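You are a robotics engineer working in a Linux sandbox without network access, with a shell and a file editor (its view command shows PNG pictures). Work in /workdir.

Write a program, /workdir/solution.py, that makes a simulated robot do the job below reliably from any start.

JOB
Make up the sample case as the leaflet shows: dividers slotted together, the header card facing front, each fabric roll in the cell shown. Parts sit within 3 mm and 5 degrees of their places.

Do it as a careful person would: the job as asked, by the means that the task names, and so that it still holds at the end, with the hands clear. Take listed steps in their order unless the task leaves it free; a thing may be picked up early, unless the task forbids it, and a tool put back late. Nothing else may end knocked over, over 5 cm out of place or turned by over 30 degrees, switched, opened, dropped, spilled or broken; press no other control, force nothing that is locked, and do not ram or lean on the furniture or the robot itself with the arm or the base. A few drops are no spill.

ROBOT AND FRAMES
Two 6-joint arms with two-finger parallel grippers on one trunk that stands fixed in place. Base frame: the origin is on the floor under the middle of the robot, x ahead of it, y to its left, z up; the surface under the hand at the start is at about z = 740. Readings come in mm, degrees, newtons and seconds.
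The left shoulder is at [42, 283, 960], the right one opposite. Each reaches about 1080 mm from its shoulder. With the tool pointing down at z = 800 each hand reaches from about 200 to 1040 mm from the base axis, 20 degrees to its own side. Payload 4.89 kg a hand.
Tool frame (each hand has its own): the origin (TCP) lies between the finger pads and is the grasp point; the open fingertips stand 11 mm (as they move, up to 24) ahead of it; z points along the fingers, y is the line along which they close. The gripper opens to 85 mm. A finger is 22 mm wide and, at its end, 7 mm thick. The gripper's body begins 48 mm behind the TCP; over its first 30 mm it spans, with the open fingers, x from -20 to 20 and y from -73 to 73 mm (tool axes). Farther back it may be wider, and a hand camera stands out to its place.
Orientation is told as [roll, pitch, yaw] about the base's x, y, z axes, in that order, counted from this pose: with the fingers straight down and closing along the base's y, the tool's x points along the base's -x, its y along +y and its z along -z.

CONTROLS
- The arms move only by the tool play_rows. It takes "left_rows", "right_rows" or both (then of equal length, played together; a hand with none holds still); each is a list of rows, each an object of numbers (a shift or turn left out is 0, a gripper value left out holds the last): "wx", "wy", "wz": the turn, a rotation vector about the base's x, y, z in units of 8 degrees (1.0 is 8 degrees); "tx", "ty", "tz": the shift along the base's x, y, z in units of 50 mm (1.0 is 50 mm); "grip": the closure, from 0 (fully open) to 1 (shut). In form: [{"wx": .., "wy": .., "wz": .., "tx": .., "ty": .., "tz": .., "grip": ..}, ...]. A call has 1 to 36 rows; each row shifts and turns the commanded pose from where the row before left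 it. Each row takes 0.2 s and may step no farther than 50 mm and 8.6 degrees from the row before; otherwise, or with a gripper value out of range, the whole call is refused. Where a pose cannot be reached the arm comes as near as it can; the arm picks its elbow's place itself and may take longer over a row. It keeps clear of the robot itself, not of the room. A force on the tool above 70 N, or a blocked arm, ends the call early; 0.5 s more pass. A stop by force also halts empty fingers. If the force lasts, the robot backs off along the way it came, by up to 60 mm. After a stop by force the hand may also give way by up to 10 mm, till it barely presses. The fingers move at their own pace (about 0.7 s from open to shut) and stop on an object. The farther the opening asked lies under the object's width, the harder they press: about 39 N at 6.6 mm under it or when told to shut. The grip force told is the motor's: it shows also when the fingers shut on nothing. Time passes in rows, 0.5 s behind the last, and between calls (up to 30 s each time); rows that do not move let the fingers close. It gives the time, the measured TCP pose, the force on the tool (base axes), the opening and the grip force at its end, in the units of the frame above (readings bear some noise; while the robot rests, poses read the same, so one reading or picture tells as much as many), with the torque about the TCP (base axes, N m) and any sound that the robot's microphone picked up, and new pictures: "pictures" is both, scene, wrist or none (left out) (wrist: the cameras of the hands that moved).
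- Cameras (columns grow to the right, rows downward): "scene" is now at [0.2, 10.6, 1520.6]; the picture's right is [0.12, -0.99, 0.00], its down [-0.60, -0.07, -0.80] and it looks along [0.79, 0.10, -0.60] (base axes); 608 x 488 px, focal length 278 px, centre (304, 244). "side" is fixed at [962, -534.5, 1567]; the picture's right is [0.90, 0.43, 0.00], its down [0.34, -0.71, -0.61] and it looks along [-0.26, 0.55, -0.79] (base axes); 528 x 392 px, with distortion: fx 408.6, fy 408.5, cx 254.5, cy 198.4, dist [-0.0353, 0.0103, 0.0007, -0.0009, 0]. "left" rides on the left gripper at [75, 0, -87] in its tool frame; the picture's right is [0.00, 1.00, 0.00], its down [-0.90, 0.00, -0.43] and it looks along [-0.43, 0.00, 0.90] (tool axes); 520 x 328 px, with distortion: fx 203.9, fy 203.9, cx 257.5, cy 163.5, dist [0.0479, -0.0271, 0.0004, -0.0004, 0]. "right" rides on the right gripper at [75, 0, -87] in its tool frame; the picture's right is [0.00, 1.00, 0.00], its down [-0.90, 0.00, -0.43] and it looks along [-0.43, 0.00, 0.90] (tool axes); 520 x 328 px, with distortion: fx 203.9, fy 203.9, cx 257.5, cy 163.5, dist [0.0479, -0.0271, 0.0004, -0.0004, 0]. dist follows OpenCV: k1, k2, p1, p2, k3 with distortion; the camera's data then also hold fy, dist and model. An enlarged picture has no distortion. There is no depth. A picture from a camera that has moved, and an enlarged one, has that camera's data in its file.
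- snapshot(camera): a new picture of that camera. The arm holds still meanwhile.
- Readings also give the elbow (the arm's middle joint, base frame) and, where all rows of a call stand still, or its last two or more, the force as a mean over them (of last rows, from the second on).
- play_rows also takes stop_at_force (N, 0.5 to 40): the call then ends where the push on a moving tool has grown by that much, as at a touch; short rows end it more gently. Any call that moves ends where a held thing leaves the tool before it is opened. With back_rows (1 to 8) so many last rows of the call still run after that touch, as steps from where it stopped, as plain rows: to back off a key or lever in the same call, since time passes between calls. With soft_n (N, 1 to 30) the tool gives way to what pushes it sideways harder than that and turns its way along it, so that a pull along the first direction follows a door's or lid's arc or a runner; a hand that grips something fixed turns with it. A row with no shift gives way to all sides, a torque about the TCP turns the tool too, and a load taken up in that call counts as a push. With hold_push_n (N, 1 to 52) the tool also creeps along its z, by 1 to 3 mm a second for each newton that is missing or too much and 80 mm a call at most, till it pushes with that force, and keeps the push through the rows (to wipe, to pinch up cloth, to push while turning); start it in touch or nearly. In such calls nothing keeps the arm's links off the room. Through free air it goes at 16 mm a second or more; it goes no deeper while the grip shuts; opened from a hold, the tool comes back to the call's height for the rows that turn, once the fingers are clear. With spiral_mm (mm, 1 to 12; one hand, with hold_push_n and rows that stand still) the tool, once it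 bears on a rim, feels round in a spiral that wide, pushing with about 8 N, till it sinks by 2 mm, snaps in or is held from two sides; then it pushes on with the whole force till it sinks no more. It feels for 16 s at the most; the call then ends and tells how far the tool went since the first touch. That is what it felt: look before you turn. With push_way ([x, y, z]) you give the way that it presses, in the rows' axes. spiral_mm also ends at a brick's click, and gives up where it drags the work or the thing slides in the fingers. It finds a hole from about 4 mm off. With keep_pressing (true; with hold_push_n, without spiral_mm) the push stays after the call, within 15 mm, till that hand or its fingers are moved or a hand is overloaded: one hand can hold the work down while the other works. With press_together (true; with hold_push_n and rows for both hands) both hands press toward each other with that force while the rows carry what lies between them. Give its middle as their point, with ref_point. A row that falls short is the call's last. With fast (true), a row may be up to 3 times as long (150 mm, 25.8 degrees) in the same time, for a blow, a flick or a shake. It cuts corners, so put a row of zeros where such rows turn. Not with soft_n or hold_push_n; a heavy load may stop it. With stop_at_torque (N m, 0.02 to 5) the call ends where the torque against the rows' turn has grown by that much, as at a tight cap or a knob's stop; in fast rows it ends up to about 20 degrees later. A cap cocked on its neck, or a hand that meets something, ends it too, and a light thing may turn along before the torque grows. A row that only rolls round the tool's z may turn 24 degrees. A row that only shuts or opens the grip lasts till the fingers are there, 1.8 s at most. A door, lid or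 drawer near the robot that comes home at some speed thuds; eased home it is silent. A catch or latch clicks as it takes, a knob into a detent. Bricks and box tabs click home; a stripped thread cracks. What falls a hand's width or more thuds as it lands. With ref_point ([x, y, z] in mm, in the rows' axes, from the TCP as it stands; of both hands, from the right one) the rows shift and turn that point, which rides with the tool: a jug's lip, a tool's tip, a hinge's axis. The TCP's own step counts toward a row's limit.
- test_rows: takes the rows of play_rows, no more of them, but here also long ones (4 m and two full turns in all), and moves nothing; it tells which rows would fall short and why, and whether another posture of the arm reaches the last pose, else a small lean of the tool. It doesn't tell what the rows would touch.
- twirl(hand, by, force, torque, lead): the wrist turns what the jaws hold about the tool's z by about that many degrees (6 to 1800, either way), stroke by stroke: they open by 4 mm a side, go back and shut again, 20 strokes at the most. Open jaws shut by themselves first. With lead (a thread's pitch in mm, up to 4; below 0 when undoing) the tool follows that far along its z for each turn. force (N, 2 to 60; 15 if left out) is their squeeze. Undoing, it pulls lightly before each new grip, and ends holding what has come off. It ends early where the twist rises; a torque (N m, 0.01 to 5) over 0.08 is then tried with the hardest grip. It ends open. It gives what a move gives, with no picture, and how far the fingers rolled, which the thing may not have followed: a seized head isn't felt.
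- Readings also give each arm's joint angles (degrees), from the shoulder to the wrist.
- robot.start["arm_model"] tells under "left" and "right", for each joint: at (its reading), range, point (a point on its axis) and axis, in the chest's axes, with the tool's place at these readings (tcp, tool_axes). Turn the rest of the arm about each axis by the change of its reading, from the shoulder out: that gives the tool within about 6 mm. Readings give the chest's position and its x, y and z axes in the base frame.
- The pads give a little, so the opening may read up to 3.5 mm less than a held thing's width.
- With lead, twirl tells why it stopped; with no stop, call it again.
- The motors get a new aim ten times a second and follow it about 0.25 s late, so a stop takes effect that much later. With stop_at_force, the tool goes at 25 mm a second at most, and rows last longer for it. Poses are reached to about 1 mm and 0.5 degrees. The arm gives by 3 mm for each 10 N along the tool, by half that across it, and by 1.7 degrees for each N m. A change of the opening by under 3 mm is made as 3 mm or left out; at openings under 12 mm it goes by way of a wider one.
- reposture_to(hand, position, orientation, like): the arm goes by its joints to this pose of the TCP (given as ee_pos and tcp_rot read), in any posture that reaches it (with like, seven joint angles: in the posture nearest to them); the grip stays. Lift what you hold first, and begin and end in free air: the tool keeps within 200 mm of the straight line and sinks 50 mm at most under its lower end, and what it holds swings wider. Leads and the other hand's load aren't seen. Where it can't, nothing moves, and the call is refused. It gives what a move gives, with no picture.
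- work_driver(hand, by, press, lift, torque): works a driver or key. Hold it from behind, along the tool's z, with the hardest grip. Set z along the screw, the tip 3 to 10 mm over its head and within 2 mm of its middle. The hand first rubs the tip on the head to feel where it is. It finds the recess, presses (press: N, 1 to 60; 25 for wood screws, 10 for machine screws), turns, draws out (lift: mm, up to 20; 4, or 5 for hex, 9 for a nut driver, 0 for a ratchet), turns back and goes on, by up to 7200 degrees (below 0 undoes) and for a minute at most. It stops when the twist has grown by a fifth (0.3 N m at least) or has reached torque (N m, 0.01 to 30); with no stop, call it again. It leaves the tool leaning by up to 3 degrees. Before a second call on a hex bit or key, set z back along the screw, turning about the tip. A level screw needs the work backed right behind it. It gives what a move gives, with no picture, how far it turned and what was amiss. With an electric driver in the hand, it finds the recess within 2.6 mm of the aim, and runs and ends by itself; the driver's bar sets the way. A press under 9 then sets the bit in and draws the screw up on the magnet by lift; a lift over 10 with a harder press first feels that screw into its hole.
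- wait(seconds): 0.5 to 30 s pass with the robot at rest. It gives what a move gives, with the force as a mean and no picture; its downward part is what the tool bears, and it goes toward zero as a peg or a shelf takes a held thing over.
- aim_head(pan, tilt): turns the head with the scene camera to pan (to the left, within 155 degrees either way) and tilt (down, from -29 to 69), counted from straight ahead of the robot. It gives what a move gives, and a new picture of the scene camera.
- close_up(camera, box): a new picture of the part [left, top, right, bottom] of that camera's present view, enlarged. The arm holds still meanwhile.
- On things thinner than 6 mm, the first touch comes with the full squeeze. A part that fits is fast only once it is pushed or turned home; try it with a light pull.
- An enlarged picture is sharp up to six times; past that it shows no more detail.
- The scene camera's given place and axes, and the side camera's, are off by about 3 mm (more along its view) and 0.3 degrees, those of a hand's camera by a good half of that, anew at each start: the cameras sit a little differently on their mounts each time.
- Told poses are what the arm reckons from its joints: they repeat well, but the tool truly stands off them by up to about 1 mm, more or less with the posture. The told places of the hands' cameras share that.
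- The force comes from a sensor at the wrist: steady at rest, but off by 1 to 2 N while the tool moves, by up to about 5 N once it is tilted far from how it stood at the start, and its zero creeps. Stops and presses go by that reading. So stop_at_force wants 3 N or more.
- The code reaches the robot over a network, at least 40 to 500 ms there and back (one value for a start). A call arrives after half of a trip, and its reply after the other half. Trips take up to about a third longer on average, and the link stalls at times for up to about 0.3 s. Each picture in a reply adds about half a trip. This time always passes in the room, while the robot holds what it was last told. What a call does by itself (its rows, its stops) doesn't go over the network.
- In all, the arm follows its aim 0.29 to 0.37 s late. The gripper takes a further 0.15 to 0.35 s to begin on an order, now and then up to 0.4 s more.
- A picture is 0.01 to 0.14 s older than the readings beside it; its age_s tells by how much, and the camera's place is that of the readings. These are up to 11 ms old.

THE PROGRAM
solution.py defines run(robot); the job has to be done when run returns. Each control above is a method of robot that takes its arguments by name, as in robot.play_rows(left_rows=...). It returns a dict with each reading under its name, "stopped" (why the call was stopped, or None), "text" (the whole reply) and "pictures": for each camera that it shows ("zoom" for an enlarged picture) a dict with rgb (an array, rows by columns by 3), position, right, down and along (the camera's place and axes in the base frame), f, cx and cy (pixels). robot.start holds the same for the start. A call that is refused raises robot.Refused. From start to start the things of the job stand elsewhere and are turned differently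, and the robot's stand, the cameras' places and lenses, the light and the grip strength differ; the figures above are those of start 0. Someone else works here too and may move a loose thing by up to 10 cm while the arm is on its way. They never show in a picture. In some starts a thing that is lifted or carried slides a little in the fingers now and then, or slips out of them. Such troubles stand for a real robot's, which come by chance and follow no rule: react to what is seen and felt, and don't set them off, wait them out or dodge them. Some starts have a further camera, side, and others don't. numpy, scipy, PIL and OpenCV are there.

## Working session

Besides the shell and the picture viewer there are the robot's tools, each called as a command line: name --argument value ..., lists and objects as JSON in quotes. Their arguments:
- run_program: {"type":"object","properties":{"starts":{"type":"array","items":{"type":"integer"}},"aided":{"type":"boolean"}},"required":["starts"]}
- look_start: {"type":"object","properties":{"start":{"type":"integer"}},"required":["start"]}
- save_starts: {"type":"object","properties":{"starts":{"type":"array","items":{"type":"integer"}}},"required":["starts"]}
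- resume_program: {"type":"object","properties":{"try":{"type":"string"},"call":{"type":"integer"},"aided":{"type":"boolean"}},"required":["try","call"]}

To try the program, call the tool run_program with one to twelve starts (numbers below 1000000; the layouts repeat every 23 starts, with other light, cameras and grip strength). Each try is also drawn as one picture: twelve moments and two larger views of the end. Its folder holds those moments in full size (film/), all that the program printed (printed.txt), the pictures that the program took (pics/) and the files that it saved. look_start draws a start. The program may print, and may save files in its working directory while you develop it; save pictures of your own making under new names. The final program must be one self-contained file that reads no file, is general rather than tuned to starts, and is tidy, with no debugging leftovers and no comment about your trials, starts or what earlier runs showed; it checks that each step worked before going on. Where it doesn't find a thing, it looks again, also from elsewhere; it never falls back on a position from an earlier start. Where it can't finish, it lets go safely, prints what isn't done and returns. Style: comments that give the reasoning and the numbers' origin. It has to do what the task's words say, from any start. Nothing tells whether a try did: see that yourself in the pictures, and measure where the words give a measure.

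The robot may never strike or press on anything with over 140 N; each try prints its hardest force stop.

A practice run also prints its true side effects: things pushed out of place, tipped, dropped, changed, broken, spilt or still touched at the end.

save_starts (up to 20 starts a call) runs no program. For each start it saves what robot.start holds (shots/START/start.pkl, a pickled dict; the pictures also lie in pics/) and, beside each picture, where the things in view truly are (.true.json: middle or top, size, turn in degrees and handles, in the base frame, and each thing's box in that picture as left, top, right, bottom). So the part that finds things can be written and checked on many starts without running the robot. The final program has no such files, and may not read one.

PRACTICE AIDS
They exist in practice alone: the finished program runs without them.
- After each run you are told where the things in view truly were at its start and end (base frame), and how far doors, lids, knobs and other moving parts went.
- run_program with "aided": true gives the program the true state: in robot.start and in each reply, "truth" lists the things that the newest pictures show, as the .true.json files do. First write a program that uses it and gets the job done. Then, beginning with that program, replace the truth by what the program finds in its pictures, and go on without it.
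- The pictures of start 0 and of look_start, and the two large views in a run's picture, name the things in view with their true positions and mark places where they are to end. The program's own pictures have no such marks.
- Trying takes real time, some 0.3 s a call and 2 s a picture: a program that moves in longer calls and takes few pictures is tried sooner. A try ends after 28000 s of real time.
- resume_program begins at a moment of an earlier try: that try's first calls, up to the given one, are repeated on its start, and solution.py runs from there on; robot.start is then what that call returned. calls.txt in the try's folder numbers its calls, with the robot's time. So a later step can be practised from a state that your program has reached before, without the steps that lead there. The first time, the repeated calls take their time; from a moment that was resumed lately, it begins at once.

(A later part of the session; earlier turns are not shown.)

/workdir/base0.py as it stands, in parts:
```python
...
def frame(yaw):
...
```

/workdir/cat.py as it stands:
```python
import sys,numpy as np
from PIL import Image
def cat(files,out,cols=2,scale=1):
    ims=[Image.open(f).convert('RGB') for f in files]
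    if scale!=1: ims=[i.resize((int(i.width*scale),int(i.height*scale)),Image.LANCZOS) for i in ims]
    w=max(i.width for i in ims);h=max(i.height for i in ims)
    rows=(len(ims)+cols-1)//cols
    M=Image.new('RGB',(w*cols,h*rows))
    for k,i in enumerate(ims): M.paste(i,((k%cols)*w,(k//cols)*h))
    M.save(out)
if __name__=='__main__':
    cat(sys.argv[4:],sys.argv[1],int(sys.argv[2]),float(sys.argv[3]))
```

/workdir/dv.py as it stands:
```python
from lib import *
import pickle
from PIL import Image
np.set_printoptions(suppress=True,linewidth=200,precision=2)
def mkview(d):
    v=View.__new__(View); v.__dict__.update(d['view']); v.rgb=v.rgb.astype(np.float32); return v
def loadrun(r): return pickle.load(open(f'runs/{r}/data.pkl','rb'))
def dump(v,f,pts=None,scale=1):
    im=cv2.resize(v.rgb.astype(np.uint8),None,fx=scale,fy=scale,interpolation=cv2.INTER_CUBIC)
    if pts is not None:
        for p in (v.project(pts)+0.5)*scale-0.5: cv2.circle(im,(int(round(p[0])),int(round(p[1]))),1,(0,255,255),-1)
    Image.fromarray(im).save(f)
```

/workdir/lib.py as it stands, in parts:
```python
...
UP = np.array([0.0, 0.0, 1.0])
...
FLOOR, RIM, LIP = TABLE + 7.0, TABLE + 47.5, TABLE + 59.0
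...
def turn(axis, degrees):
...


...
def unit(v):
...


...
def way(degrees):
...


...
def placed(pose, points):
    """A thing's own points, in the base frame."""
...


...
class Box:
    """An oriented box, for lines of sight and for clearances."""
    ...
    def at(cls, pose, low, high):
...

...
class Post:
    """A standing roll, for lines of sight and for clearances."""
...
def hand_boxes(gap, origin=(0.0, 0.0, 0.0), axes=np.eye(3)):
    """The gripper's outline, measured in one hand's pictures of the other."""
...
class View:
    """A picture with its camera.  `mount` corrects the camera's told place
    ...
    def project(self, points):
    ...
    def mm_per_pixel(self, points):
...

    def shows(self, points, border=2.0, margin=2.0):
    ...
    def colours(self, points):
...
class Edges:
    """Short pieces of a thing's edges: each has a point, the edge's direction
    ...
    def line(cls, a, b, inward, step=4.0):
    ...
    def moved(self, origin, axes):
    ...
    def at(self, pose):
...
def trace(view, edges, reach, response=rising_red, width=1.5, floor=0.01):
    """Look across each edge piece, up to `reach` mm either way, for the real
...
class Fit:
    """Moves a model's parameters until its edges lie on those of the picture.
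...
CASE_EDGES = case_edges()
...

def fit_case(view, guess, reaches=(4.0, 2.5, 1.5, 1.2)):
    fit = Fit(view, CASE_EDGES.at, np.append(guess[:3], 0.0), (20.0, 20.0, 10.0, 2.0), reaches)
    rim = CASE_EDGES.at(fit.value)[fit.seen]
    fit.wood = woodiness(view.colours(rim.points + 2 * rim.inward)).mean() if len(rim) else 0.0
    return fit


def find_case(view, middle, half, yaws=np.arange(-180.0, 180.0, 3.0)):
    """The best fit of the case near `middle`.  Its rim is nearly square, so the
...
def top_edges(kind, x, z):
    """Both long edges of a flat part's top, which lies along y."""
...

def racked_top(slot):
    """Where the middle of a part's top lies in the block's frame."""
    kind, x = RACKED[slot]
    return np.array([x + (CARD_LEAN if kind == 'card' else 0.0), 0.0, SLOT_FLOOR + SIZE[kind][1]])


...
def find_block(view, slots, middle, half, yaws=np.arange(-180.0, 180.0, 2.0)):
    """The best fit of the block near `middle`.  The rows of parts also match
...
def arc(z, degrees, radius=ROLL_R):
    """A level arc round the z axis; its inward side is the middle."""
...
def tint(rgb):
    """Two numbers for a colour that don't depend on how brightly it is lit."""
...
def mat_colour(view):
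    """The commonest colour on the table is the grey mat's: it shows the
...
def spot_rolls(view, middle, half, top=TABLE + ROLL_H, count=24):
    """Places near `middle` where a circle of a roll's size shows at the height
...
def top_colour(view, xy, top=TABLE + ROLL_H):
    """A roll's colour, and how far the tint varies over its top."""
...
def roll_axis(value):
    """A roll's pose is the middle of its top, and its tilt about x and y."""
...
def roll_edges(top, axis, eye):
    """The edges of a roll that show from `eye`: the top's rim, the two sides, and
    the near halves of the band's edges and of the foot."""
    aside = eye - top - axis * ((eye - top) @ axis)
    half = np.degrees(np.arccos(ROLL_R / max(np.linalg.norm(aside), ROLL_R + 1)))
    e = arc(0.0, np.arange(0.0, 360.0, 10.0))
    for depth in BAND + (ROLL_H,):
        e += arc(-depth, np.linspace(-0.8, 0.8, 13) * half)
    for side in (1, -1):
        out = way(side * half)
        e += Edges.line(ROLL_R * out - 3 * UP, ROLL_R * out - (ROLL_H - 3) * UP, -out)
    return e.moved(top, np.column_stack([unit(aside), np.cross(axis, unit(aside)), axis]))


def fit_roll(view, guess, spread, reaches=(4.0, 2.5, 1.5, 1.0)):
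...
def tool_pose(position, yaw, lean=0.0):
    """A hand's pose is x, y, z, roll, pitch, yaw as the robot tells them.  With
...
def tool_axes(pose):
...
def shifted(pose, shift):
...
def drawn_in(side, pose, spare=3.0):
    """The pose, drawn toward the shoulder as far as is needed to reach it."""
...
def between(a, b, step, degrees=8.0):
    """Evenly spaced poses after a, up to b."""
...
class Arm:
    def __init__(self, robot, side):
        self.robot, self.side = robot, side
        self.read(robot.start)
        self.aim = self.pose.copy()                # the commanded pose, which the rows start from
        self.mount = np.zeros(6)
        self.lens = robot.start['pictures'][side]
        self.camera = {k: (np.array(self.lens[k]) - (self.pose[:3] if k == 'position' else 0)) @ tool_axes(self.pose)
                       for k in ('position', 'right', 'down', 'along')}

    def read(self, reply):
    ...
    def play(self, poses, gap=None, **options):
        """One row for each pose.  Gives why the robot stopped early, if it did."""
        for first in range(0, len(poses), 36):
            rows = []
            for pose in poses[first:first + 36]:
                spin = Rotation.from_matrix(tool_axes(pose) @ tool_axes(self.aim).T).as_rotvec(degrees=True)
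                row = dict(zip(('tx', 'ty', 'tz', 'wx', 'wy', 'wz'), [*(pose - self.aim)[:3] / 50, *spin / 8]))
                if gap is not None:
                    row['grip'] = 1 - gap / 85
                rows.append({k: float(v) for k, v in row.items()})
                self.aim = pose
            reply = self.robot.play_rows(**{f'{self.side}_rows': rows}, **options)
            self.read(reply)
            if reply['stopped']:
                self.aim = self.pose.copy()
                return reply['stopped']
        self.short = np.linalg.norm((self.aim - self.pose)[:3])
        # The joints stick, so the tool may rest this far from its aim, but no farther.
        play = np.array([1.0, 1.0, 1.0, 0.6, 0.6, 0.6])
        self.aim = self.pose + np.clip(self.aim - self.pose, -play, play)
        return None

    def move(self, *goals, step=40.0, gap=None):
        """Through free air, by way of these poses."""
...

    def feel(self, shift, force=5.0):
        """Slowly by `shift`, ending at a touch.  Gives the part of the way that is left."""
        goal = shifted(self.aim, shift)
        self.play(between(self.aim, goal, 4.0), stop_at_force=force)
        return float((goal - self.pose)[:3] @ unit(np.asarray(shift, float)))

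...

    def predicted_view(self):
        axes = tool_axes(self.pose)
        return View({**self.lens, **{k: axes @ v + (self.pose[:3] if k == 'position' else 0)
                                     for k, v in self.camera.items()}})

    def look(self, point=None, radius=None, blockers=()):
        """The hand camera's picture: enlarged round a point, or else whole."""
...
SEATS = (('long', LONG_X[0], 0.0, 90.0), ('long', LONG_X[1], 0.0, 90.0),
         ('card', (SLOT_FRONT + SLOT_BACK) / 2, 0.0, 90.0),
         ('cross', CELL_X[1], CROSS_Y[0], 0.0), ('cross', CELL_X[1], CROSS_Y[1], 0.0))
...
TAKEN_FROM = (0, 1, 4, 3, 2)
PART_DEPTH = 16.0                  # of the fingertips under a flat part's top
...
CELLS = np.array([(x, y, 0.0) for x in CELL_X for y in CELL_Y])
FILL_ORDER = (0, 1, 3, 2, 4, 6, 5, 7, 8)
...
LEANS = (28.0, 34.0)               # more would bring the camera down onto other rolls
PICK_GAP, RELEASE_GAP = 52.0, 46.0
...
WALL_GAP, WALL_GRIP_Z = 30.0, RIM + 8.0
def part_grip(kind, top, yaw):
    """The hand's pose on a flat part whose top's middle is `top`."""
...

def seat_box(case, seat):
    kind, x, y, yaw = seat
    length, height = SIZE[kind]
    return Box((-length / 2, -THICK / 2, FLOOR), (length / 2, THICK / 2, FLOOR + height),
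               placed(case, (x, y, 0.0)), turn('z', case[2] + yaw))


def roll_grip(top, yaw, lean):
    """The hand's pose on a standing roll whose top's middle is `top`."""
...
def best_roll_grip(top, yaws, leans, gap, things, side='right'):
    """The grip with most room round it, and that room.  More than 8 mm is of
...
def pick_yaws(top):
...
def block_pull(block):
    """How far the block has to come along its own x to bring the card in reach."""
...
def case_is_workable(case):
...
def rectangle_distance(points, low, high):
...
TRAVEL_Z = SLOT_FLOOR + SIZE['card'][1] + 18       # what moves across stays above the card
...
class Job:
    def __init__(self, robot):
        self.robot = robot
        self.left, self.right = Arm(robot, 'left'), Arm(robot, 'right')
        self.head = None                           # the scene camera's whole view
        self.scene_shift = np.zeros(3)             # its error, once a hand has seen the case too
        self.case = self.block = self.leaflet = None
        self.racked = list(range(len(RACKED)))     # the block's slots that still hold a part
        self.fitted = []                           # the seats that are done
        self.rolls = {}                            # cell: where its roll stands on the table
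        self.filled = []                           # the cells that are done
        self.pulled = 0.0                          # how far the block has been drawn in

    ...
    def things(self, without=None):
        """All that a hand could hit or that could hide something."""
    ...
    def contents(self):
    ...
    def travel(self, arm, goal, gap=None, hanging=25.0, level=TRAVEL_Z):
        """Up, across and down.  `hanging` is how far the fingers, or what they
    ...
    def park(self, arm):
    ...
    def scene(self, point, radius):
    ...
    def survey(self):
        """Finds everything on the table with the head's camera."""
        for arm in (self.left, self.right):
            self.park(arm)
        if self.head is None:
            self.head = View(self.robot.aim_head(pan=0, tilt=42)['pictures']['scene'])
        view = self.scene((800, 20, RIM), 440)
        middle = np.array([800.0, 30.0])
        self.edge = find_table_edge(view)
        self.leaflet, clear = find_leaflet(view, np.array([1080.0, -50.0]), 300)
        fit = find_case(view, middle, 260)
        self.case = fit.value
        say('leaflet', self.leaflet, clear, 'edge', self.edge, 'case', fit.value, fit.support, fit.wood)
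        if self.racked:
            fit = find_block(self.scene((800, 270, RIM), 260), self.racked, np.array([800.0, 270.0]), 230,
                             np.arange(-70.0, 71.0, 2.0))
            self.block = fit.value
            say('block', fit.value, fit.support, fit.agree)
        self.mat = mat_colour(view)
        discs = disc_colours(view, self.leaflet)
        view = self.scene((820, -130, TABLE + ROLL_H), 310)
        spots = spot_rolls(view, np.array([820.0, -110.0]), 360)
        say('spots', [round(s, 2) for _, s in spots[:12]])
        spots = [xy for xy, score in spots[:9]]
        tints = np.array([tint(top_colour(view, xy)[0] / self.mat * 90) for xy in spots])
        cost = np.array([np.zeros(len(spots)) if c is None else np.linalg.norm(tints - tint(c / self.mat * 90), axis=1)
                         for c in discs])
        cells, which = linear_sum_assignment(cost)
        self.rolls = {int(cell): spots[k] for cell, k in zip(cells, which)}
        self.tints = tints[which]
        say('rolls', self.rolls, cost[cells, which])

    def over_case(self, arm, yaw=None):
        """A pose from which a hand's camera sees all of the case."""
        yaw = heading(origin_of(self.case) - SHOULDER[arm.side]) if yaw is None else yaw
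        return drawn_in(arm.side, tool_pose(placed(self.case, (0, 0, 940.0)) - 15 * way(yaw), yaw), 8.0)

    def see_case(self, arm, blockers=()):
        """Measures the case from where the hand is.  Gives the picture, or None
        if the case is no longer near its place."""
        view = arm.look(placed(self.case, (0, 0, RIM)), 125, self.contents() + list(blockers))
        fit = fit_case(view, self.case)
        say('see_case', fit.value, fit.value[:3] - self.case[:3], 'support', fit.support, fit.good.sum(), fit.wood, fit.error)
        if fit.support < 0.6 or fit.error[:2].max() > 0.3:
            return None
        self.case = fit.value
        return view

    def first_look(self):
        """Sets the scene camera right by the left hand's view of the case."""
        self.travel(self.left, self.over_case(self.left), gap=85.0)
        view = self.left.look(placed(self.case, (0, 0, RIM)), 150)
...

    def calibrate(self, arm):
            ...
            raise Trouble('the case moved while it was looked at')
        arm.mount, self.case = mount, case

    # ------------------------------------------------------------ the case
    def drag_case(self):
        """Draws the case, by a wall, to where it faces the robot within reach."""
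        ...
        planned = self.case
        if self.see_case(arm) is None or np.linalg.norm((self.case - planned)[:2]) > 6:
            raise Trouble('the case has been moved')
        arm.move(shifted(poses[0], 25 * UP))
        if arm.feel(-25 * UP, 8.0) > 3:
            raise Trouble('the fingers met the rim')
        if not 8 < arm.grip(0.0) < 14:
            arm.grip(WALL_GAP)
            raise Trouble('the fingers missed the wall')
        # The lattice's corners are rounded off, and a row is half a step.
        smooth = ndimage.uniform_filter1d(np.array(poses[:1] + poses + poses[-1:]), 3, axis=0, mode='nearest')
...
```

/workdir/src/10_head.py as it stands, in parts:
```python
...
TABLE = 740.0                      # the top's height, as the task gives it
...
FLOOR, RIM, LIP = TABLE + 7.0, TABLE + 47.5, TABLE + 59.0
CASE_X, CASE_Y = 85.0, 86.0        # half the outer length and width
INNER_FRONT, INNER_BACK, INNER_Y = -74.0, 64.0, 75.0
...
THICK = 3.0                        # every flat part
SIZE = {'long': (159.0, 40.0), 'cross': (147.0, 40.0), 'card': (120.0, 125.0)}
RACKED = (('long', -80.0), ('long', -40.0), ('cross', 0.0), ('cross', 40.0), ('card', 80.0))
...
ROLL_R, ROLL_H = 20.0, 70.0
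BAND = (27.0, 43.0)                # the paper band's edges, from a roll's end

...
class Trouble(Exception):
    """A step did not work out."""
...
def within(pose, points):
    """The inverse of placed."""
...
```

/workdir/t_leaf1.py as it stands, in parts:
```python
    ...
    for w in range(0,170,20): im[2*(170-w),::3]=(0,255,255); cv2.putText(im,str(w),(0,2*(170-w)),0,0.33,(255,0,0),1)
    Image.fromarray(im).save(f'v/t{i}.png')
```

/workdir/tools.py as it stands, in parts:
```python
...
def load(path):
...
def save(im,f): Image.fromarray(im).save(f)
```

View /workdir/v/a.png

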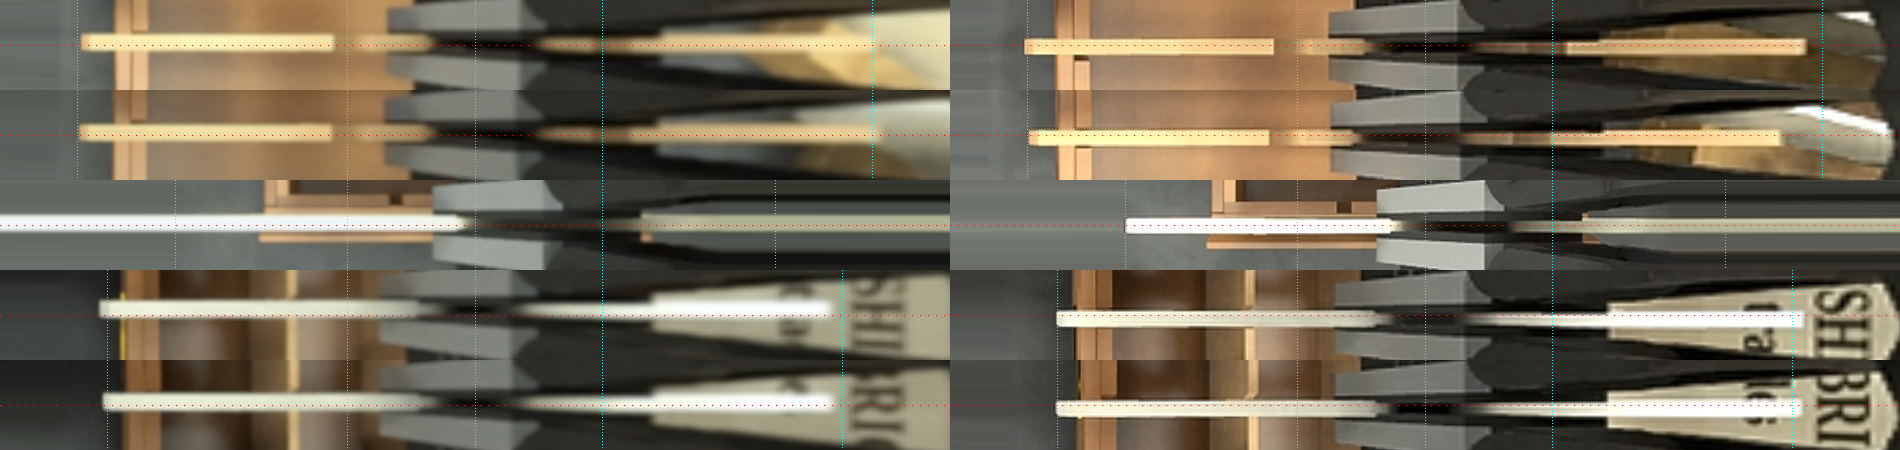

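```bash
cd /workdir && python3 - <<'E'
from dv import *
import lib
i=0
for r,ks in (('009_start26',('rhover5','rhover8','rhover6')),('009_start31',('rhover5',))):
  D=loadrun(r)
  for k in ks:
    d=D[k]; v=mkview(d)
    done=FILL_ORDER[:FILL_ORDER.index(int(k[-1]))]
    v.blockers=hand_boxes(d['gap'],d['pose'][:3],tool_axes(d['pose']))[:-2]+[seat_box(d['case'],s) for s in SEATS]+[Post(placed(d['case'],CELLS[c]),FLOOR) for c in done]+[Box((-20, -20, -70), (20, 20, 0), d['top'], turn('z', d['pose'][5]))]
    f=Fit(v,CASE_EDGES.at,np.append(d['case'][:3],0),(20,20,10,.01))
    print(d['case'],f.value,f.support)
    S=3; im=cv2.resize(v.rgb.astype(np.uint8),None,fx=S,fy=S,interpolation=cv2.INTER_CUBIC)
    P=(v.project(CASE_EDGES.at(f.value).points)+.5)*S-.5; Q=(f.pixels+.5)*S-.5
    for p,q,s,g in zip(P,Q,f.seen,f.good):
        if s: cv2.circle(im,tuple(int(round(x)) for x in p),1,(0,255,255),-1); cv2.circle(im,tuple(int(round(x)) for x in q),1,(0,255,0) if g else (255,0,0),-1)
    Image.fromarray(im[:600,300:1250]).save(f'v/t{i}.png'); i+=1
# roll shape
obs=[]
def model(p,eye,sh):
    top,axis=p[:3],roll_axis(p)
    aside = eye - top - axis * ((eye - top) @ axis)
    half = np.degrees(np.arccos(20 / np.linalg.norm(aside)))
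    e = arc(0.0, np.arange(0.0, 360.0, 10.0),sh[0])
    for depth,r in ((sh[3],sh[2]),(sh[4],sh[2]),(70,sh[0])): e += arc(-depth, np.linspace(-0.8, 0.8, 13) * half,r)
    for side in (1, -1):
        out = way(side * half)
        for a,b,r in((3,25,sh[1]),(29,41,sh[2]),(46,67,sh[1])): e += Edges.line(r * out - a * UP, r * out - b * UP, -out)
    return e.moved(top, np.column_stack([unit(aside), np.cross(axis, unit(aside)), axis]))
sh=np.array([20,20,20.3,27,43.])
for r in ('009_start26','009_start31'):
  D=loadrun(r)
  for k,d in D.items():
    if k[:5] not in('rheld','pick0','pick4','pick6','pick7'): continue
    v=mkview(d); v.blockers=hand_boxes(d['gap'],d['pose'][:3],tool_axes(d['pose']))[:-2]
    top=d['top']
    if k[0]=='p': top=np.append(spot_rolls(v,top,25)[0][0],810)
    f=fit_roll(v,[*top,0,0],(5,5,5,5,5))
    e=model(f.value,v.eye,sh); px,n,seen,found=trace(v,e,1.5,response=colour_step)
    obs.append((v,f.value,px,n*(found*v.mm_per_pixel(e.points))[:,None],k))
def res(x): return np.concatenate([((v.project(model(x[5+5*j:10+5*j],v.eye,x[:5]).points)-px)*n).sum(1) for j,(v,_,px,n,k) in enumerate(obs)])/0.2
r=least_squares(res,np.concatenate([sh]+[o[1] for o in obs]),loss='cauchy',max_nfev=12)
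print(r.x[:5],np.median(np.abs(r.fun[r.fun!=0]))*.2)
print([(o[4],r.x[7+5*j:10+5*j].round(1).tolist()) for j,o in enumerate(obs) if o[4][0]=='p'])
E
python3 cat.py v/a.png 2 1 v/t[0-3].png
```

```text
[852.14 105.5    0.48   1.49] [852.33 105.94   0.51   0.  ] 0.8309859154929577
[851.55 105.93   0.47   2.2 ] [852.4  106.59   0.48   0.  ] 0.9391891891891891
[854.03 105.99   0.44   0.32] [854.15 105.89   0.39   0.  ] 0.9827586206896551
[809.56 -59.45   9.84   0.87] [809.62 -59.17   9.85   0.  ] 0.9154929577464789
[20.29 20.51 20.84 26.49 43.41] 0.05795439349437864
[('pick0', [807.9, -0.3, -0.2]), ('pick4', [807.7, -0.3, -0.3]), ('pick6', [808.4, -0.1, -0.3]), ('pick7', [807.9, -0.3, -0.2]), ('pick0', [807.5, 0.1, -0.5]), ('pick4', [807.4, 0.0, -0.4]), ('pick6', [807.7, 0.2, -0.4]), ('pick7', [807.7, -0.0, -0.4])]
```

View /workdir/v/a.png

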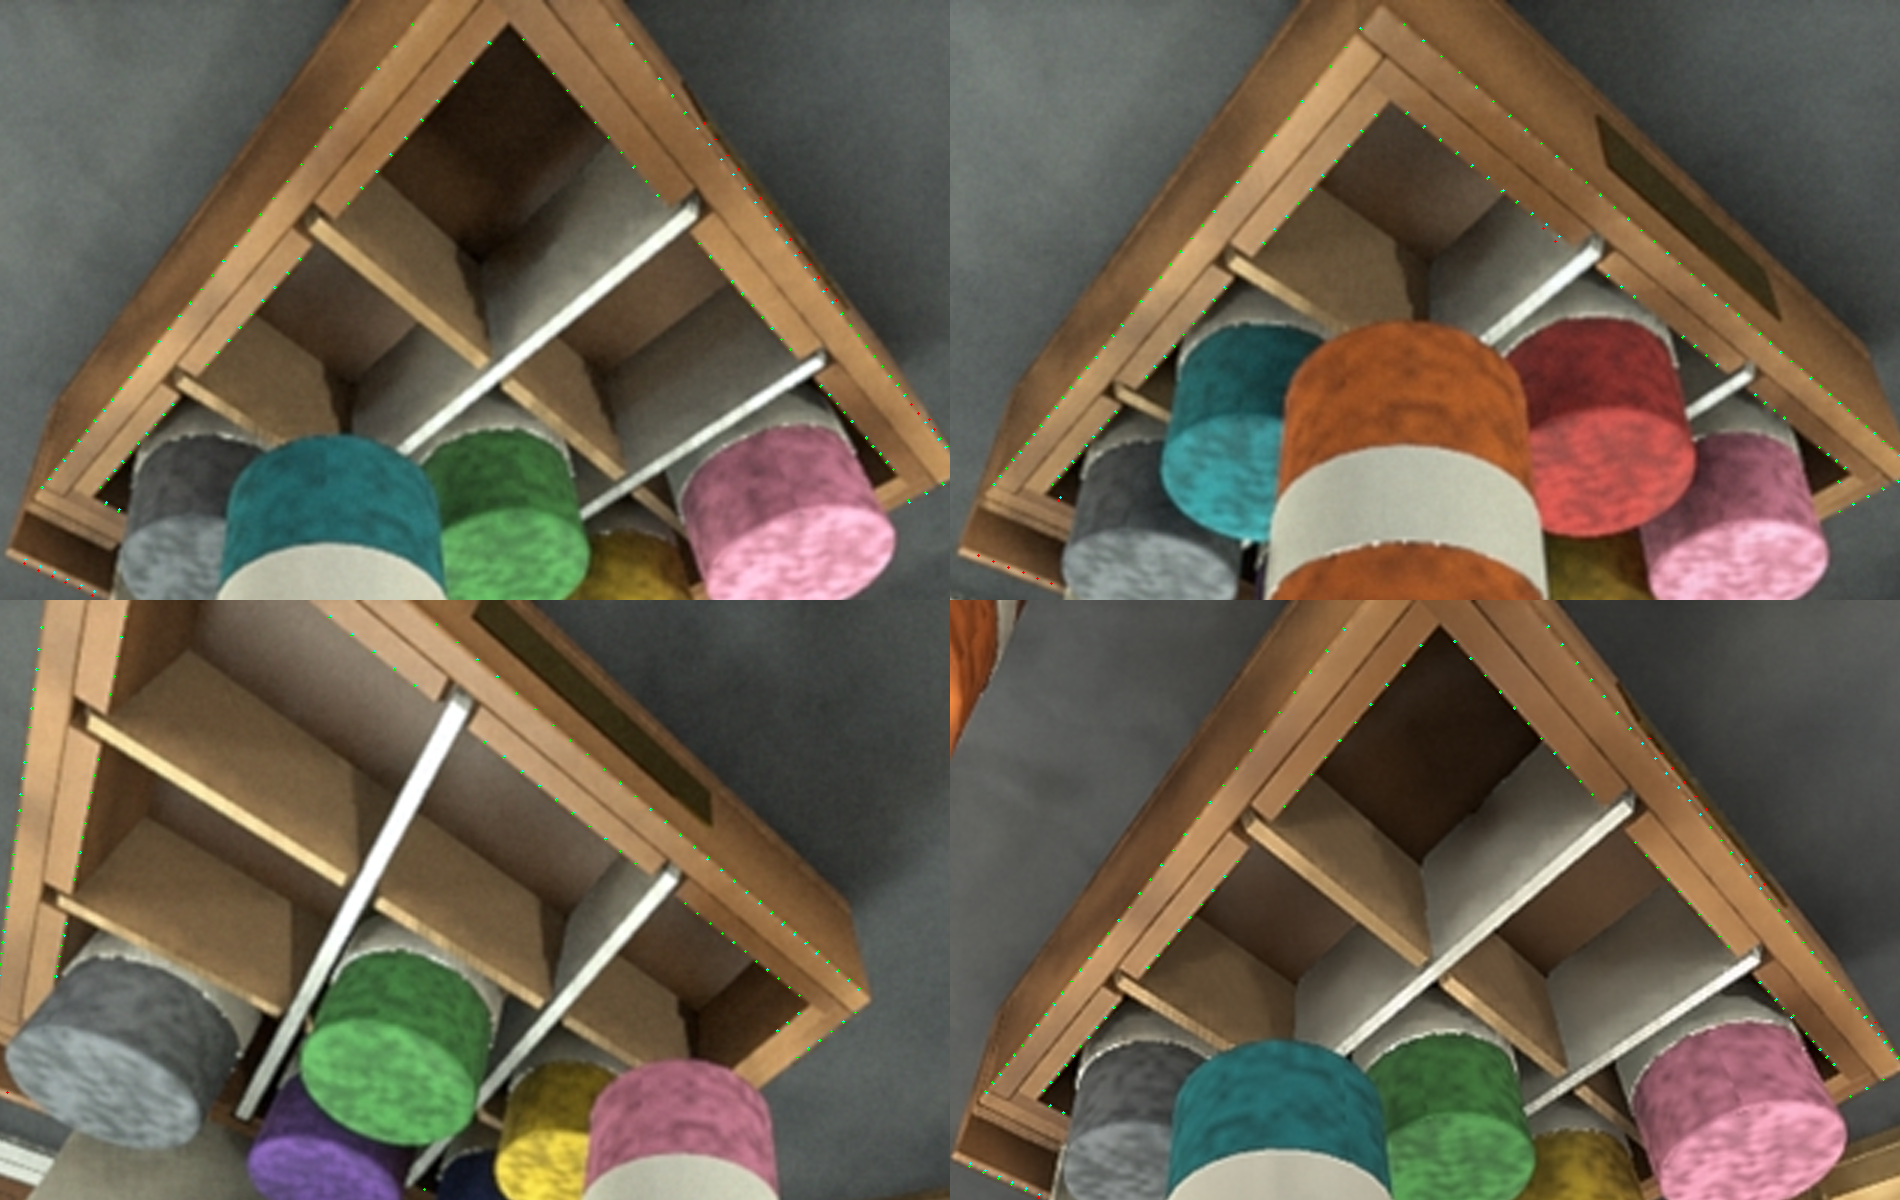

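```bash
cd /workdir && python3 - <<'E'
import re
def sub(f,a,b,n=1):
    s=open(f).read(); assert a in s,(f,a); open(f,'w').write(s.replace(a,b))
sub('src/10_head.py',"BAND = (27.0, 43.0)                # the paper band's edges, from a roll's end","BAND, BAND_R = (26.6, 43.4), 20.5  # the paper band's edges, from a roll's end, and its radius")
s=open('src/40_rolls.py').read()
a=s.index("    e = arc(0.0, np.arange(0.0, 360.0, 10.0))"); b=s.index("    return e.moved(top, np.column_stack")
s=s[:a]+'''    e = arc(-0.5, np.arange(0.0, 360.0, 10.0))     # both ends are rounded by half a millimetre
    for depth, radius in ((BAND[0], BAND_R), (BAND[1], BAND_R), (ROLL_H - 0.5, ROLL_R)):
        e += arc(-depth, np.linspace(-0.8, 0.8, 13) * half, radius)
    for side in (1, -1):
        out = way(side * half)
        e += Edges.line((ROLL_R + 0.3) * out - 3 * UP, (ROLL_R + 0.3) * out - (ROLL_H - 3) * UP, -out)
'''+s[b:]
open('src/40_rolls.py','w').write(s)

# case fit may use more edges
sub('src/30_case.py','''def fit_case(view, guess, reaches=(4.0, 2.5, 1.5, 1.2)):
    fit = Fit(view, CASE_EDGES.at, np.append(guess[:3], 0.0), (20.0, 20.0, 10.0, 2.0), reaches)
    rim = CASE_EDGES.at(fit.value)[fit.seen]
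''','''def fit_case(view, guess, reaches=(4.0, 2.5, 1.5, 1.2), more=Edges(), height=2.0):
    """`more` are the edges of what is already in it, and `height` is how far the
    camera may be mistaken about its own height."""
    fit = Fit(view, (CASE_EDGES + more).at, np.append(guess[:3], 0.0), (20.0, 20.0, 10.0, height), reaches)
    rim = CASE_EDGES.at(fit.value)[fit.seen[:len(CASE_EDGES)]]
''')
sub('src/35_block.py','''def racked_top(''','''def held_part(view, kind, top, yaw):
    """Where a flat part really is whose top's middle should be at `top`, seen
    edge on from beyond the fingers: that middle, and the part's yaw."""
    half, out = SIZE[kind][0] / 2, -way(yaw)
    # Its near end is where the bright strip of its top stops.
    along = half + np.arange(-14.0, 14.0, 0.1)
    strip = top + along[:, None, None] * out + np.outer((-0.7, 0.0, 0.7), np.cross(UP, out))
    drop = -ndimage.gaussian_filter1d(view.colours(strip)[..., 0].mean(1), 4.0, order=1, mode='nearest')
    top = top + (along[np.argmax(drop)] - half) * out
    edges = top_edges(kind, 0.0, 0.0)
    edges = edges[edges.points[:, 1] > 24]
    fit = Fit(view, lambda v: edges.moved(top + v[0] * way(yaw + 90), turn('z', yaw + 90 + v[1])),
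              (0.0, 0.0), (1.5, 0.3), (2.0, 1.0))
    if drop.max() < 1.5 or fit.support < 0.5:
        raise Trouble(f'the held {kind} part does not show')
    return top + fit.value[0] * way(yaw + 90), yaw + fit.value[1]


def racked_top(''')

sub('src/50_arm.py','''        self.mount = np.zeros(6)
''','''        self.mount = np.zeros(6)
        self.held = 0.0                            # the width of what the fingers hold
''')
sub('src/50_arm.py','''            if reply['stopped']:
                self.aim = self.pose.copy()
                return reply['stopped']
''','''            if reply['stopped']:
                self.aim = self.pose.copy()
            if gap is None and self.held and (self.gap < self.held / 2 or 'left the tool' in (reply['stopped'] or '')):
                self.held = 0.0
                say('DROP', self.side, self.pose, reply['text'][:900])
                raise Trouble(f'the {self.side} hand lost what it held')
            if reply['stopped']:
                return reply['stopped']
''')
s=open('src/50_arm.py').read()
a=s.index("    def feel("); b=s.index("    def predicted_view")
s=s[:a]+'''    def settle(self, goal):
        """The joints stick within a millimetre of their aim, so aim past the goal
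        by what is still missing."""
        for _ in range(4):
            miss = goal - self.pose
            if np.abs(miss[:2]).max() < 0.35 and np.abs(miss[3:]).max() < 0.3:
                break
            self.move(self.aim + miss * (1, 1, 0, 1, 1, 1))

    def feel(self, shift, force=5.0, step=4.0):
        """Slowly by `shift`, ending at a touch.  Gives the part of the way that is left."""
        goal = shifted(self.aim, shift)
        self.play(between(self.aim, goal, step), stop_at_force=force)
        return float((goal - self.pose)[:3] @ unit(np.asarray(shift, float)))

    def open(self, gap):
        self.held = 0.0
        self.play([self.aim], gap)

    def close(self, width, opening):
        """Takes hold of something this wide, or else opens again."""
        self.play([self.aim], 0.0)
        if abs(self.gap - width) > 1.5 + 0.05 * width:
            gap = self.gap
            self.open(opening)
            raise Trouble(f'the {self.side} fingers closed to {gap:.0f} mm, not {width:.0f}')
        self.held = width

'''+s[b:]
open('src/50_arm.py','w').write(s)
sub('src/60_plan.py','''def seat_box(''','''def seat_edges(seat):
    """The edges of a flat part's top when it is in place, in the case's frame."""
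    kind, x, y, yaw = seat
    return top_edges(kind, 0.0, FLOOR + SIZE[kind][1]).at((x, y, yaw - 90))


def seat_box(''')

s=open('src/70_job.py').read()
a=s.index("    def see_case("); b=s.index("    def first_look")
s=s[:a]+'''    def see_case(self, arm, blockers=()):
        """Measures the case from where the hand is, and gives the picture."""
        tall = [thing for thing in self.contents() if isinstance(thing, Post) or thing.half[2] > 30]
        view = arm.look(placed(self.case, (0, 0, RIM)), 125, tall + list(blockers))
        dividers = sum((seat_edges(seat) for seat in self.fitted if seat[0] != 'card'), Edges())
        fit = fit_case(view, self.case, more=dividers, height=0.1 if arm.mount.any() else 2.0)
        say('see_case', fit.value, fit.value[:3] - self.case[:3], 'support', fit.support, fit.good.sum())
        if fit.support < 0.65 or fit.error[:2].max() > 0.3:
            raise Trouble('the case is not where it was')
        self.case = fit.value
        return view

'''+s[b:]
s=s.replace('''        if self.see_case(arm) is None or np.linalg.norm((self.case - planned)[:2]) > 6:
''','''        self.see_case(arm)
        if np.linalg.norm((self.case - planned)[:2]) > 6:
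''')
s=s.replace('''        if not 8 < arm.grip(0.0) < 14:
            arm.grip(WALL_GAP)
            raise Trouble('the fingers missed the wall')
''','''        arm.close(CASE_Y - INNER_Y, WALL_GAP)
''').replace("        arm.grip(WALL_GAP)\n","        arm.open(WALL_GAP)\n")
s+='''
    # ------------------------------------------------------------ the flat parts

    def take_part(self, slot):
        """Grips the part that stands in this slot of the block."""
        arm, kind = self.left, RACKED[slot][0]
        # The card leans in its slot: the fingers open wider and set it upright.
        middle, gap = np.array([RACKED[slot][1], 0.0, racked_top(slot)[2]]), 34.0 if kind == 'card' else 22.0

        def grip():
            return part_grip(kind, placed(self.block, middle), self.block[2] + 90)

        self.travel(arm, drawn_in('left', shifted(grip(), 45 * UP)), gap=gap)
        view = arm.look(placed(self.block, middle + (0, -20, 0)), 110)
        fit = find_block(view, self.racked, self.block, 14, self.block[2] + np.arange(-4.0, 5.0, 2.0))
        own = Fit(view, lambda v: top_edges(kind, middle[0] + v[0], middle[2]).at(fit.value), (0.0,), (5.0,),
                  (8.0 if kind == 'card' else 2.5, 1.5))
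        say('block', fit.value, fit.value - self.block, fit.support, fit.agree, 'own', own.value, own.support)
        keep(f'rack{slot}', view, arm, block=fit.value)
        if fit.support < 0.5 or own.support < 0.4:
            raise Trouble(f'the {kind} part is not in its slot')
        self.block = fit.value
        arm.move(shifted(grip(), 22 * UP))
        if arm.feel(-22 * UP) > 4:
            raise Trouble(f'the fingers met the top of the {kind} part')
        arm.close(THICK, gap)

    def slide_block(self, pull):
        """Moves the block toward the robot by the part that the hand holds."""
        self.left.move(shifted(self.left.aim, -pull * way(self.block[2])), step=12.0)
        self.pulled += pull
        self.block = self.block - pull * way(self.block[2])

    def fit_part(self, seat, slot):
        arm, (kind, x, y, turned) = self.left, seat
        height = SIZE[kind][1]
        self.take_part(slot)
        if 4 in self.racked and slot != 4 and block_pull(self.block):
            self.slide_block(block_pull(self.block))
        if len(self.racked) == 1 and self.pulled > 10:
            self.slide_block(-self.pulled)
        arm.move(shifted(arm.aim, 25 * UP), step=12.0)

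        def top(foot, back=0.0):
            return placed(self.case, (x + back, y, foot + height))

        # Held a little to one side, the part's end shows against the mat.
        shown = top(RIM + 26) - 15 * way(self.case[2] + turned)
        hover = part_grip(kind, shown, self.case[2] + turned)
        self.travel(arm, hover, hanging=height + 10, level=TABLE + ROLL_H + 20 if kind == 'card' else TRAVEL_Z)
        self.see_case(arm)
        shown, yaw = shown + (arm.pose - hover)[:3], arm.pose[5]
        view = arm.look(shown - (SIZE[kind][0] / 2 - 20) * way(yaw), 42)
        view.blockers = []
        keep(f'held{slot}', view, arm, top=shown)
        real, real_yaw = held_part(view, kind, shown, yaw)
        say('held', kind, (real - shown) @ turn('z', yaw), real_yaw - yaw)

        def pose(foot, back=0.0):
            return shifted(part_grip(kind, top(foot, back), self.case[2] + turned + yaw - real_yaw), shown - real)

        # The card's slot has no flare, but the lip behind it guides the card.
        before, behind = (-3.0, 1.5) if kind == 'card' else (0.0, 0.0)
        for nudge in (0.0, 1.5, -1.5, 3.0, -3.0):
            nudge = nudge * way(self.case[2] + turned)
            arm.move(shifted(pose(RIM + 20, before), nudge))
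            if arm.feel(-15 * UP) > 1.5:
                arm.move(shifted(arm.aim, 3 * UP))
            arm.settle(shifted(pose(RIM + 5, before), nudge))
            say('low hover', arm.pose - pose(RIM + 5, before))
            if kind == 'card':
                arm.move(shifted(arm.aim, (behind - before) * way(self.case[2])), step=2.0)
            if arm.feel(-14 * UP, 14.0, 2.0) < 2:
                arm.feel((pose(FLOOR - 1)[2] - arm.aim[2]) * UP, 14.0, 3.0)
            say(kind, 'inserted', arm.pose - pose(FLOOR), arm.force)
            # A part that has slid down in the fingers meets the floor that much sooner.
            if arm.pose[2] - pose(FLOOR)[2] < PART_DEPTH - 2:
                break
            arm.move(shifted(arm.aim, (pose(RIM + 20)[2] - arm.aim[2]) * UP), step=12.0)
        else:
            raise Trouble(f'the {kind} part does not go in')
        arm.open(22.0)
        self.racked.remove(slot)
        self.fitted.append(seat)
        self.check_part(seat)

    def check_part(self, seat):
        """Looks at a part's top from aside, where its height shows."""
        arm, (kind, x, y, turned) = self.left, seat
        aside = (0, -80 * np.sign(y), 0) if y else (-80, 0, 0)
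        arm.move(shifted(arm.aim, 55 * UP), shifted(arm.aim, placed((0, 0, self.case[2]), aside) + 55 * UP))
        view = self.see_case(arm)
        view.blockers = view.blockers[:len(view.blockers) - (SEATS[2] in self.fitted)]
        edges = seat_edges(seat)
        share = (edges.points - (x, y, 0)) @ way(turned) / SIZE[kind][0] + 0.5

        def model(heights):
            raised = edges.points + np.outer(heights[0] + share * (heights[1] - heights[0]), UP)
            return Edges(raised, edges.along, edges.inward).at(self.case)

        fit = Fit(view, model, (0.0, 0.0), (4.0, 4.0), (3.0, 1.5, 1.0))
        say('seated', kind, fit.value, fit.support, fit.seen.sum(), fit.error)
        keep(f'seated{len(self.fitted)}', view, arm, case=self.case)

    # ------------------------------------------------------------ the rolls

    def take_roll(self, cell):
        arm, top = self.right, np.append(self.rolls[cell], TABLE + ROLL_H)
        room, grip = best_roll_grip(top, pick_yaws(top), LEANS, PICK_GAP, self.things(cell))
        if room < 1.5:
            raise Trouble('there is no room for the fingers round a roll')
        self.travel(arm, drawn_in('right', shifted(grip, 45 * UP)), gap=PICK_GAP)
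        view = arm.look(top - 25 * UP, 60, self.things(cell))
        xy, score = spot_rolls(view, top, 20)[0]
        fit = fit_roll(view, [*xy, top[2], 0, 0], (5, 5, 0.5, 0.1, 0.1))
        colour = tint(top_colour(view, fit.value)[0] / arm.mat * 90)
        misfit = np.linalg.norm(self.tints - colour, axis=1)
        say('roll', cell, 'room', room, grip[3:], 'spot', score, 'fit', fit.value - [*top, 0, 0], fit.support, 'colour', misfit[cell], np.delete(misfit, cell).min())
        keep(f'pick{cell}', view, arm, top=top)
        if fit.support < 0.55:
            raise Trouble('a roll is not where it was')
        self.rolls[cell] = fit.value[:2]
        grip = roll_grip(np.append(fit.value[:2], top[2]), grip[5], -grip[4])
        arm.move(shifted(grip, 22 * UP))
        if arm.feel(-22 * UP) > 4:
            raise Trouble('the fingers met the top of a roll')
        arm.close(2 * ROLL_R, PICK_GAP)
        arm.move(shifted(arm.aim, 20 * UP), step=12.0)
        return -grip[4]

    def fit_roll(self, cell):
        arm, lean = self.right, self.take_roll(cell)
        for _ in range(3):
            shown = placed(self.case, CELLS[cell] + (FLOOR + 2 * ROLL_H + 18) * UP)
            hover = roll_grip(shown, self.case[2] + 40, lean)
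            self.travel(arm, hover, hanging=80)
            shown = shown + (arm.pose - hover)[:3]
            view = arm.look(shown - 38 * UP, 52)
            keep(f'rheld{cell}', view, arm, top=shown)
            fit = fit_roll(view, [*shown, 0, 0], (5, 5, 5, 5, 5), (6.0, 4.0, 2.5, 1.5, 1.0))
            say('held', (fit.value[:3] - shown) @ turn('z', hover[5]), fit.value[3:] @ turn('z', hover[5])[:2, :2], fit.support)
            if fit.support < 0.55:
                raise Trouble('the held roll does not show')
            self.see_case(arm, [Box((-20, -20, -ROLL_H), (20, 20, 0), fit.value[:3], turn('z', hover[5]))])
            # The roll can only have tilted about the line along which the fingers close.
            axis = roll_axis(fit.value)
            tilt = np.degrees(np.arcsin(axis @ way(hover[5])))
            tilt *= abs(tilt) > 1.5
            middle = (fit.value[:3] - ROLL_H / 2 * axis - arm.pose[:3]) @ tool_axes(arm.pose)
            lean = -arm.pose[4] + tilt if tilt else lean

            def pose(foot):
                hand = tool_pose(placed(self.case, CELLS[cell] + (foot + ROLL_H / 2) * UP), self.case[2] + 40, lean)
                return shifted(hand, -tool_axes(hand) @ middle)

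            arm.move(pose(FLOOR + ROLL_H + 8), pose(RIM + 4), step=15.0)
            arm.settle(pose(RIM + 4))
            if arm.feel(-12 * UP, 5.0, 2.0) < 2:
                arm.feel((pose(FLOOR - 1)[2] - arm.aim[2]) * UP, 5.0, 3.0)
            say('inserted', arm.pose - pose(FLOOR), arm.force)
            if arm.pose[2] - pose(FLOOR)[2] < 10:
                break
        else:
            raise Trouble('a roll does not go into its cell')
        arm.open(RELEASE_GAP)
        del self.rolls[cell]
        arm.move(shifted(arm.aim, 50 * UP), step=20.0)
        self.filled.append(cell)
        view = self.see_case(arm)
        top = placed(self.case, CELLS[cell] + (FLOOR + ROLL_H) * UP)
        self.filled.pop()
        view.blockers = self.things()
        self.filled.append(cell)
        fit = fit_roll(view, [*top, 0, 0], (5, 5, 0.5, 0.1, 0.1))
        say('set', (fit.value[:3] - top) @ turn('z', self.case[2]), fit.support)

    # ------------------------------------------------------------ the whole

    def persist(self, step, *args):
        """Tries a step, and after a trouble looks at everything again."""
        for attempt in range(4):
            try:
                if attempt:
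                    self.survey()
                return step(*args)
            except Trouble as trouble:
                say('TROUBLE', step.__name__, args, trouble)
                diagnose(self)
                last = trouble
                if self.left.held or self.right.held:
                    raise
        raise last

    def place_case(self):
        if not case_is_workable(self.case):
            self.drag_case()

    def do(self):
        self.survey()
        self.persist(self.first_look)
        self.persist(self.place_case)
        self.persist(self.calibrate, self.left)
        for seat, slot in zip(SEATS, TAKEN_FROM):
            self.persist(self.fit_part, seat, slot)
        self.park(self.left)
        self.persist(self.calibrate, self.right)
        for cell in FILL_ORDER:
            self.persist(self.fit_roll, cell)
        self.park(self.right)


def run(robot):
    job = Job(robot)
    try:
        job.do()
        print('done')
    except Trouble as trouble:
        print('not done:', trouble)
    summary(job)
'''
s=s.replace("        arm.mount, self.case = mount, case\n","        arm.mount, self.case, arm.mat = mount, case, mat_colour(views[1])\n")
s=s.replace('''        fit = find_case(view, middle, 260)
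''','''        fit = find_case(view, middle, 260) if not self.fitted else find_case(view, self.case, 130, self.case[2] + np.arange(-30.0, 31.0, 3.0))
''')
a=s.index("        spots = [xy for xy, score in spots[:9]]"); b=s.index("    def over_case")
s=s[:a]+'''        spots = [xy for xy, score in spots if score > 0.76
                 and rectangle_distance(within(self.case, (*xy, 0))[:2], (-CASE_X, -CASE_Y), (CASE_X, CASE_Y)) > 5]
        wanted = [cell for cell in range(9) if cell not in self.filled]
        if len(spots) < len(wanted):
            raise Trouble('a roll is missing')
        tints = np.array([tint(top_colour(view, xy)[0] / self.mat * 90) for xy in spots])
        if self.tints is None:
            cost = np.array([np.zeros(len(spots)) if c is None else np.linalg.norm(tints - tint(c / self.mat * 90), axis=1)
                             for c in discs])
            self.tints = tints[linear_sum_assignment(cost)[1]]
        cost = np.linalg.norm(self.tints[wanted][:, None] - tints, axis=2)
        self.rolls = {wanted[i]: spots[k] for i, k in zip(*linear_sum_assignment(cost))}

'''+s[b:]
s=s.replace("self.case = self.block = self.leaflet = None","self.case = self.block = self.leaflet = self.tints = None")
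open('src/70_job.py','w').write(s)
E
cat > x_dbg.py <<'E'


import pickle
np.set_printoptions(suppress=True, linewidth=200, precision=2)
LOG = []
def say(*a):
    line = ' '.join(str(np.round(x, 2) if isinstance(x, (float, np.floating)) else x) for x in a)
    LOG.append(line)
    with open('log.txt', 'a') as f: f.write(line + '\n')
DATA = {}
def keep(name, view, arm, **more):
    while name in DATA: name += "'"
    DATA[name] = dict(view=view.__dict__ | dict(blockers=[], rgb=view.rgb.astype(np.uint8)), pose=arm.pose.copy(), gap=arm.gap, mount=arm.mount, **more)
    pickle.dump(DATA[name], open(name + '.pkl', 'wb'))
def diagnose(job):
    if job.head is not None and not (job.left.held or job.right.held):
        for arm in (job.left, job.right): job.park(arm)
        keep('trouble', job.scene((800, 20, RIM), 340), job.left)
def summary(job):
    for l in LOG:
        if l[:4] in ('TROU', 'DROP'): print(l[:150].replace('\n', ' '))
E
cat > dv.py <<'E'
from lib import *
import pickle,glob,os
from PIL import Image
np.set_printoptions(suppress=True,linewidth=200,precision=2)
def mkview(d):
    v=View.__new__(View); v.__dict__.update(d['view']); v.rgb=v.rgb.astype(np.float32); return v
def loadrun(r):
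    if os.path.exists(f'runs/{r}/data.pkl'): return pickle.load(open(f'runs/{r}/data.pkl','rb'))
    return {os.path.basename(f)[:-4]:pickle.load(open(f,'rb')) for f in sorted(glob.glob(f'runs/{r}/*.pkl'))}
def dump(v,f,pts=None,scale=1):
    im=cv2.resize(v.rgb.astype(np.uint8),None,fx=scale,fy=scale,interpolation=cv2.INTER_CUBIC)
    if pts is not None:
        for p in (v.project(pts)+0.5)*scale-0.5: cv2.circle(im,(int(round(p[0])),int(round(p[1]))),1,(0,255,255),-1)
    Image.fromarray(im).save(f)
E
./build.sh x_dbg.py
```

```text
(no output)
```

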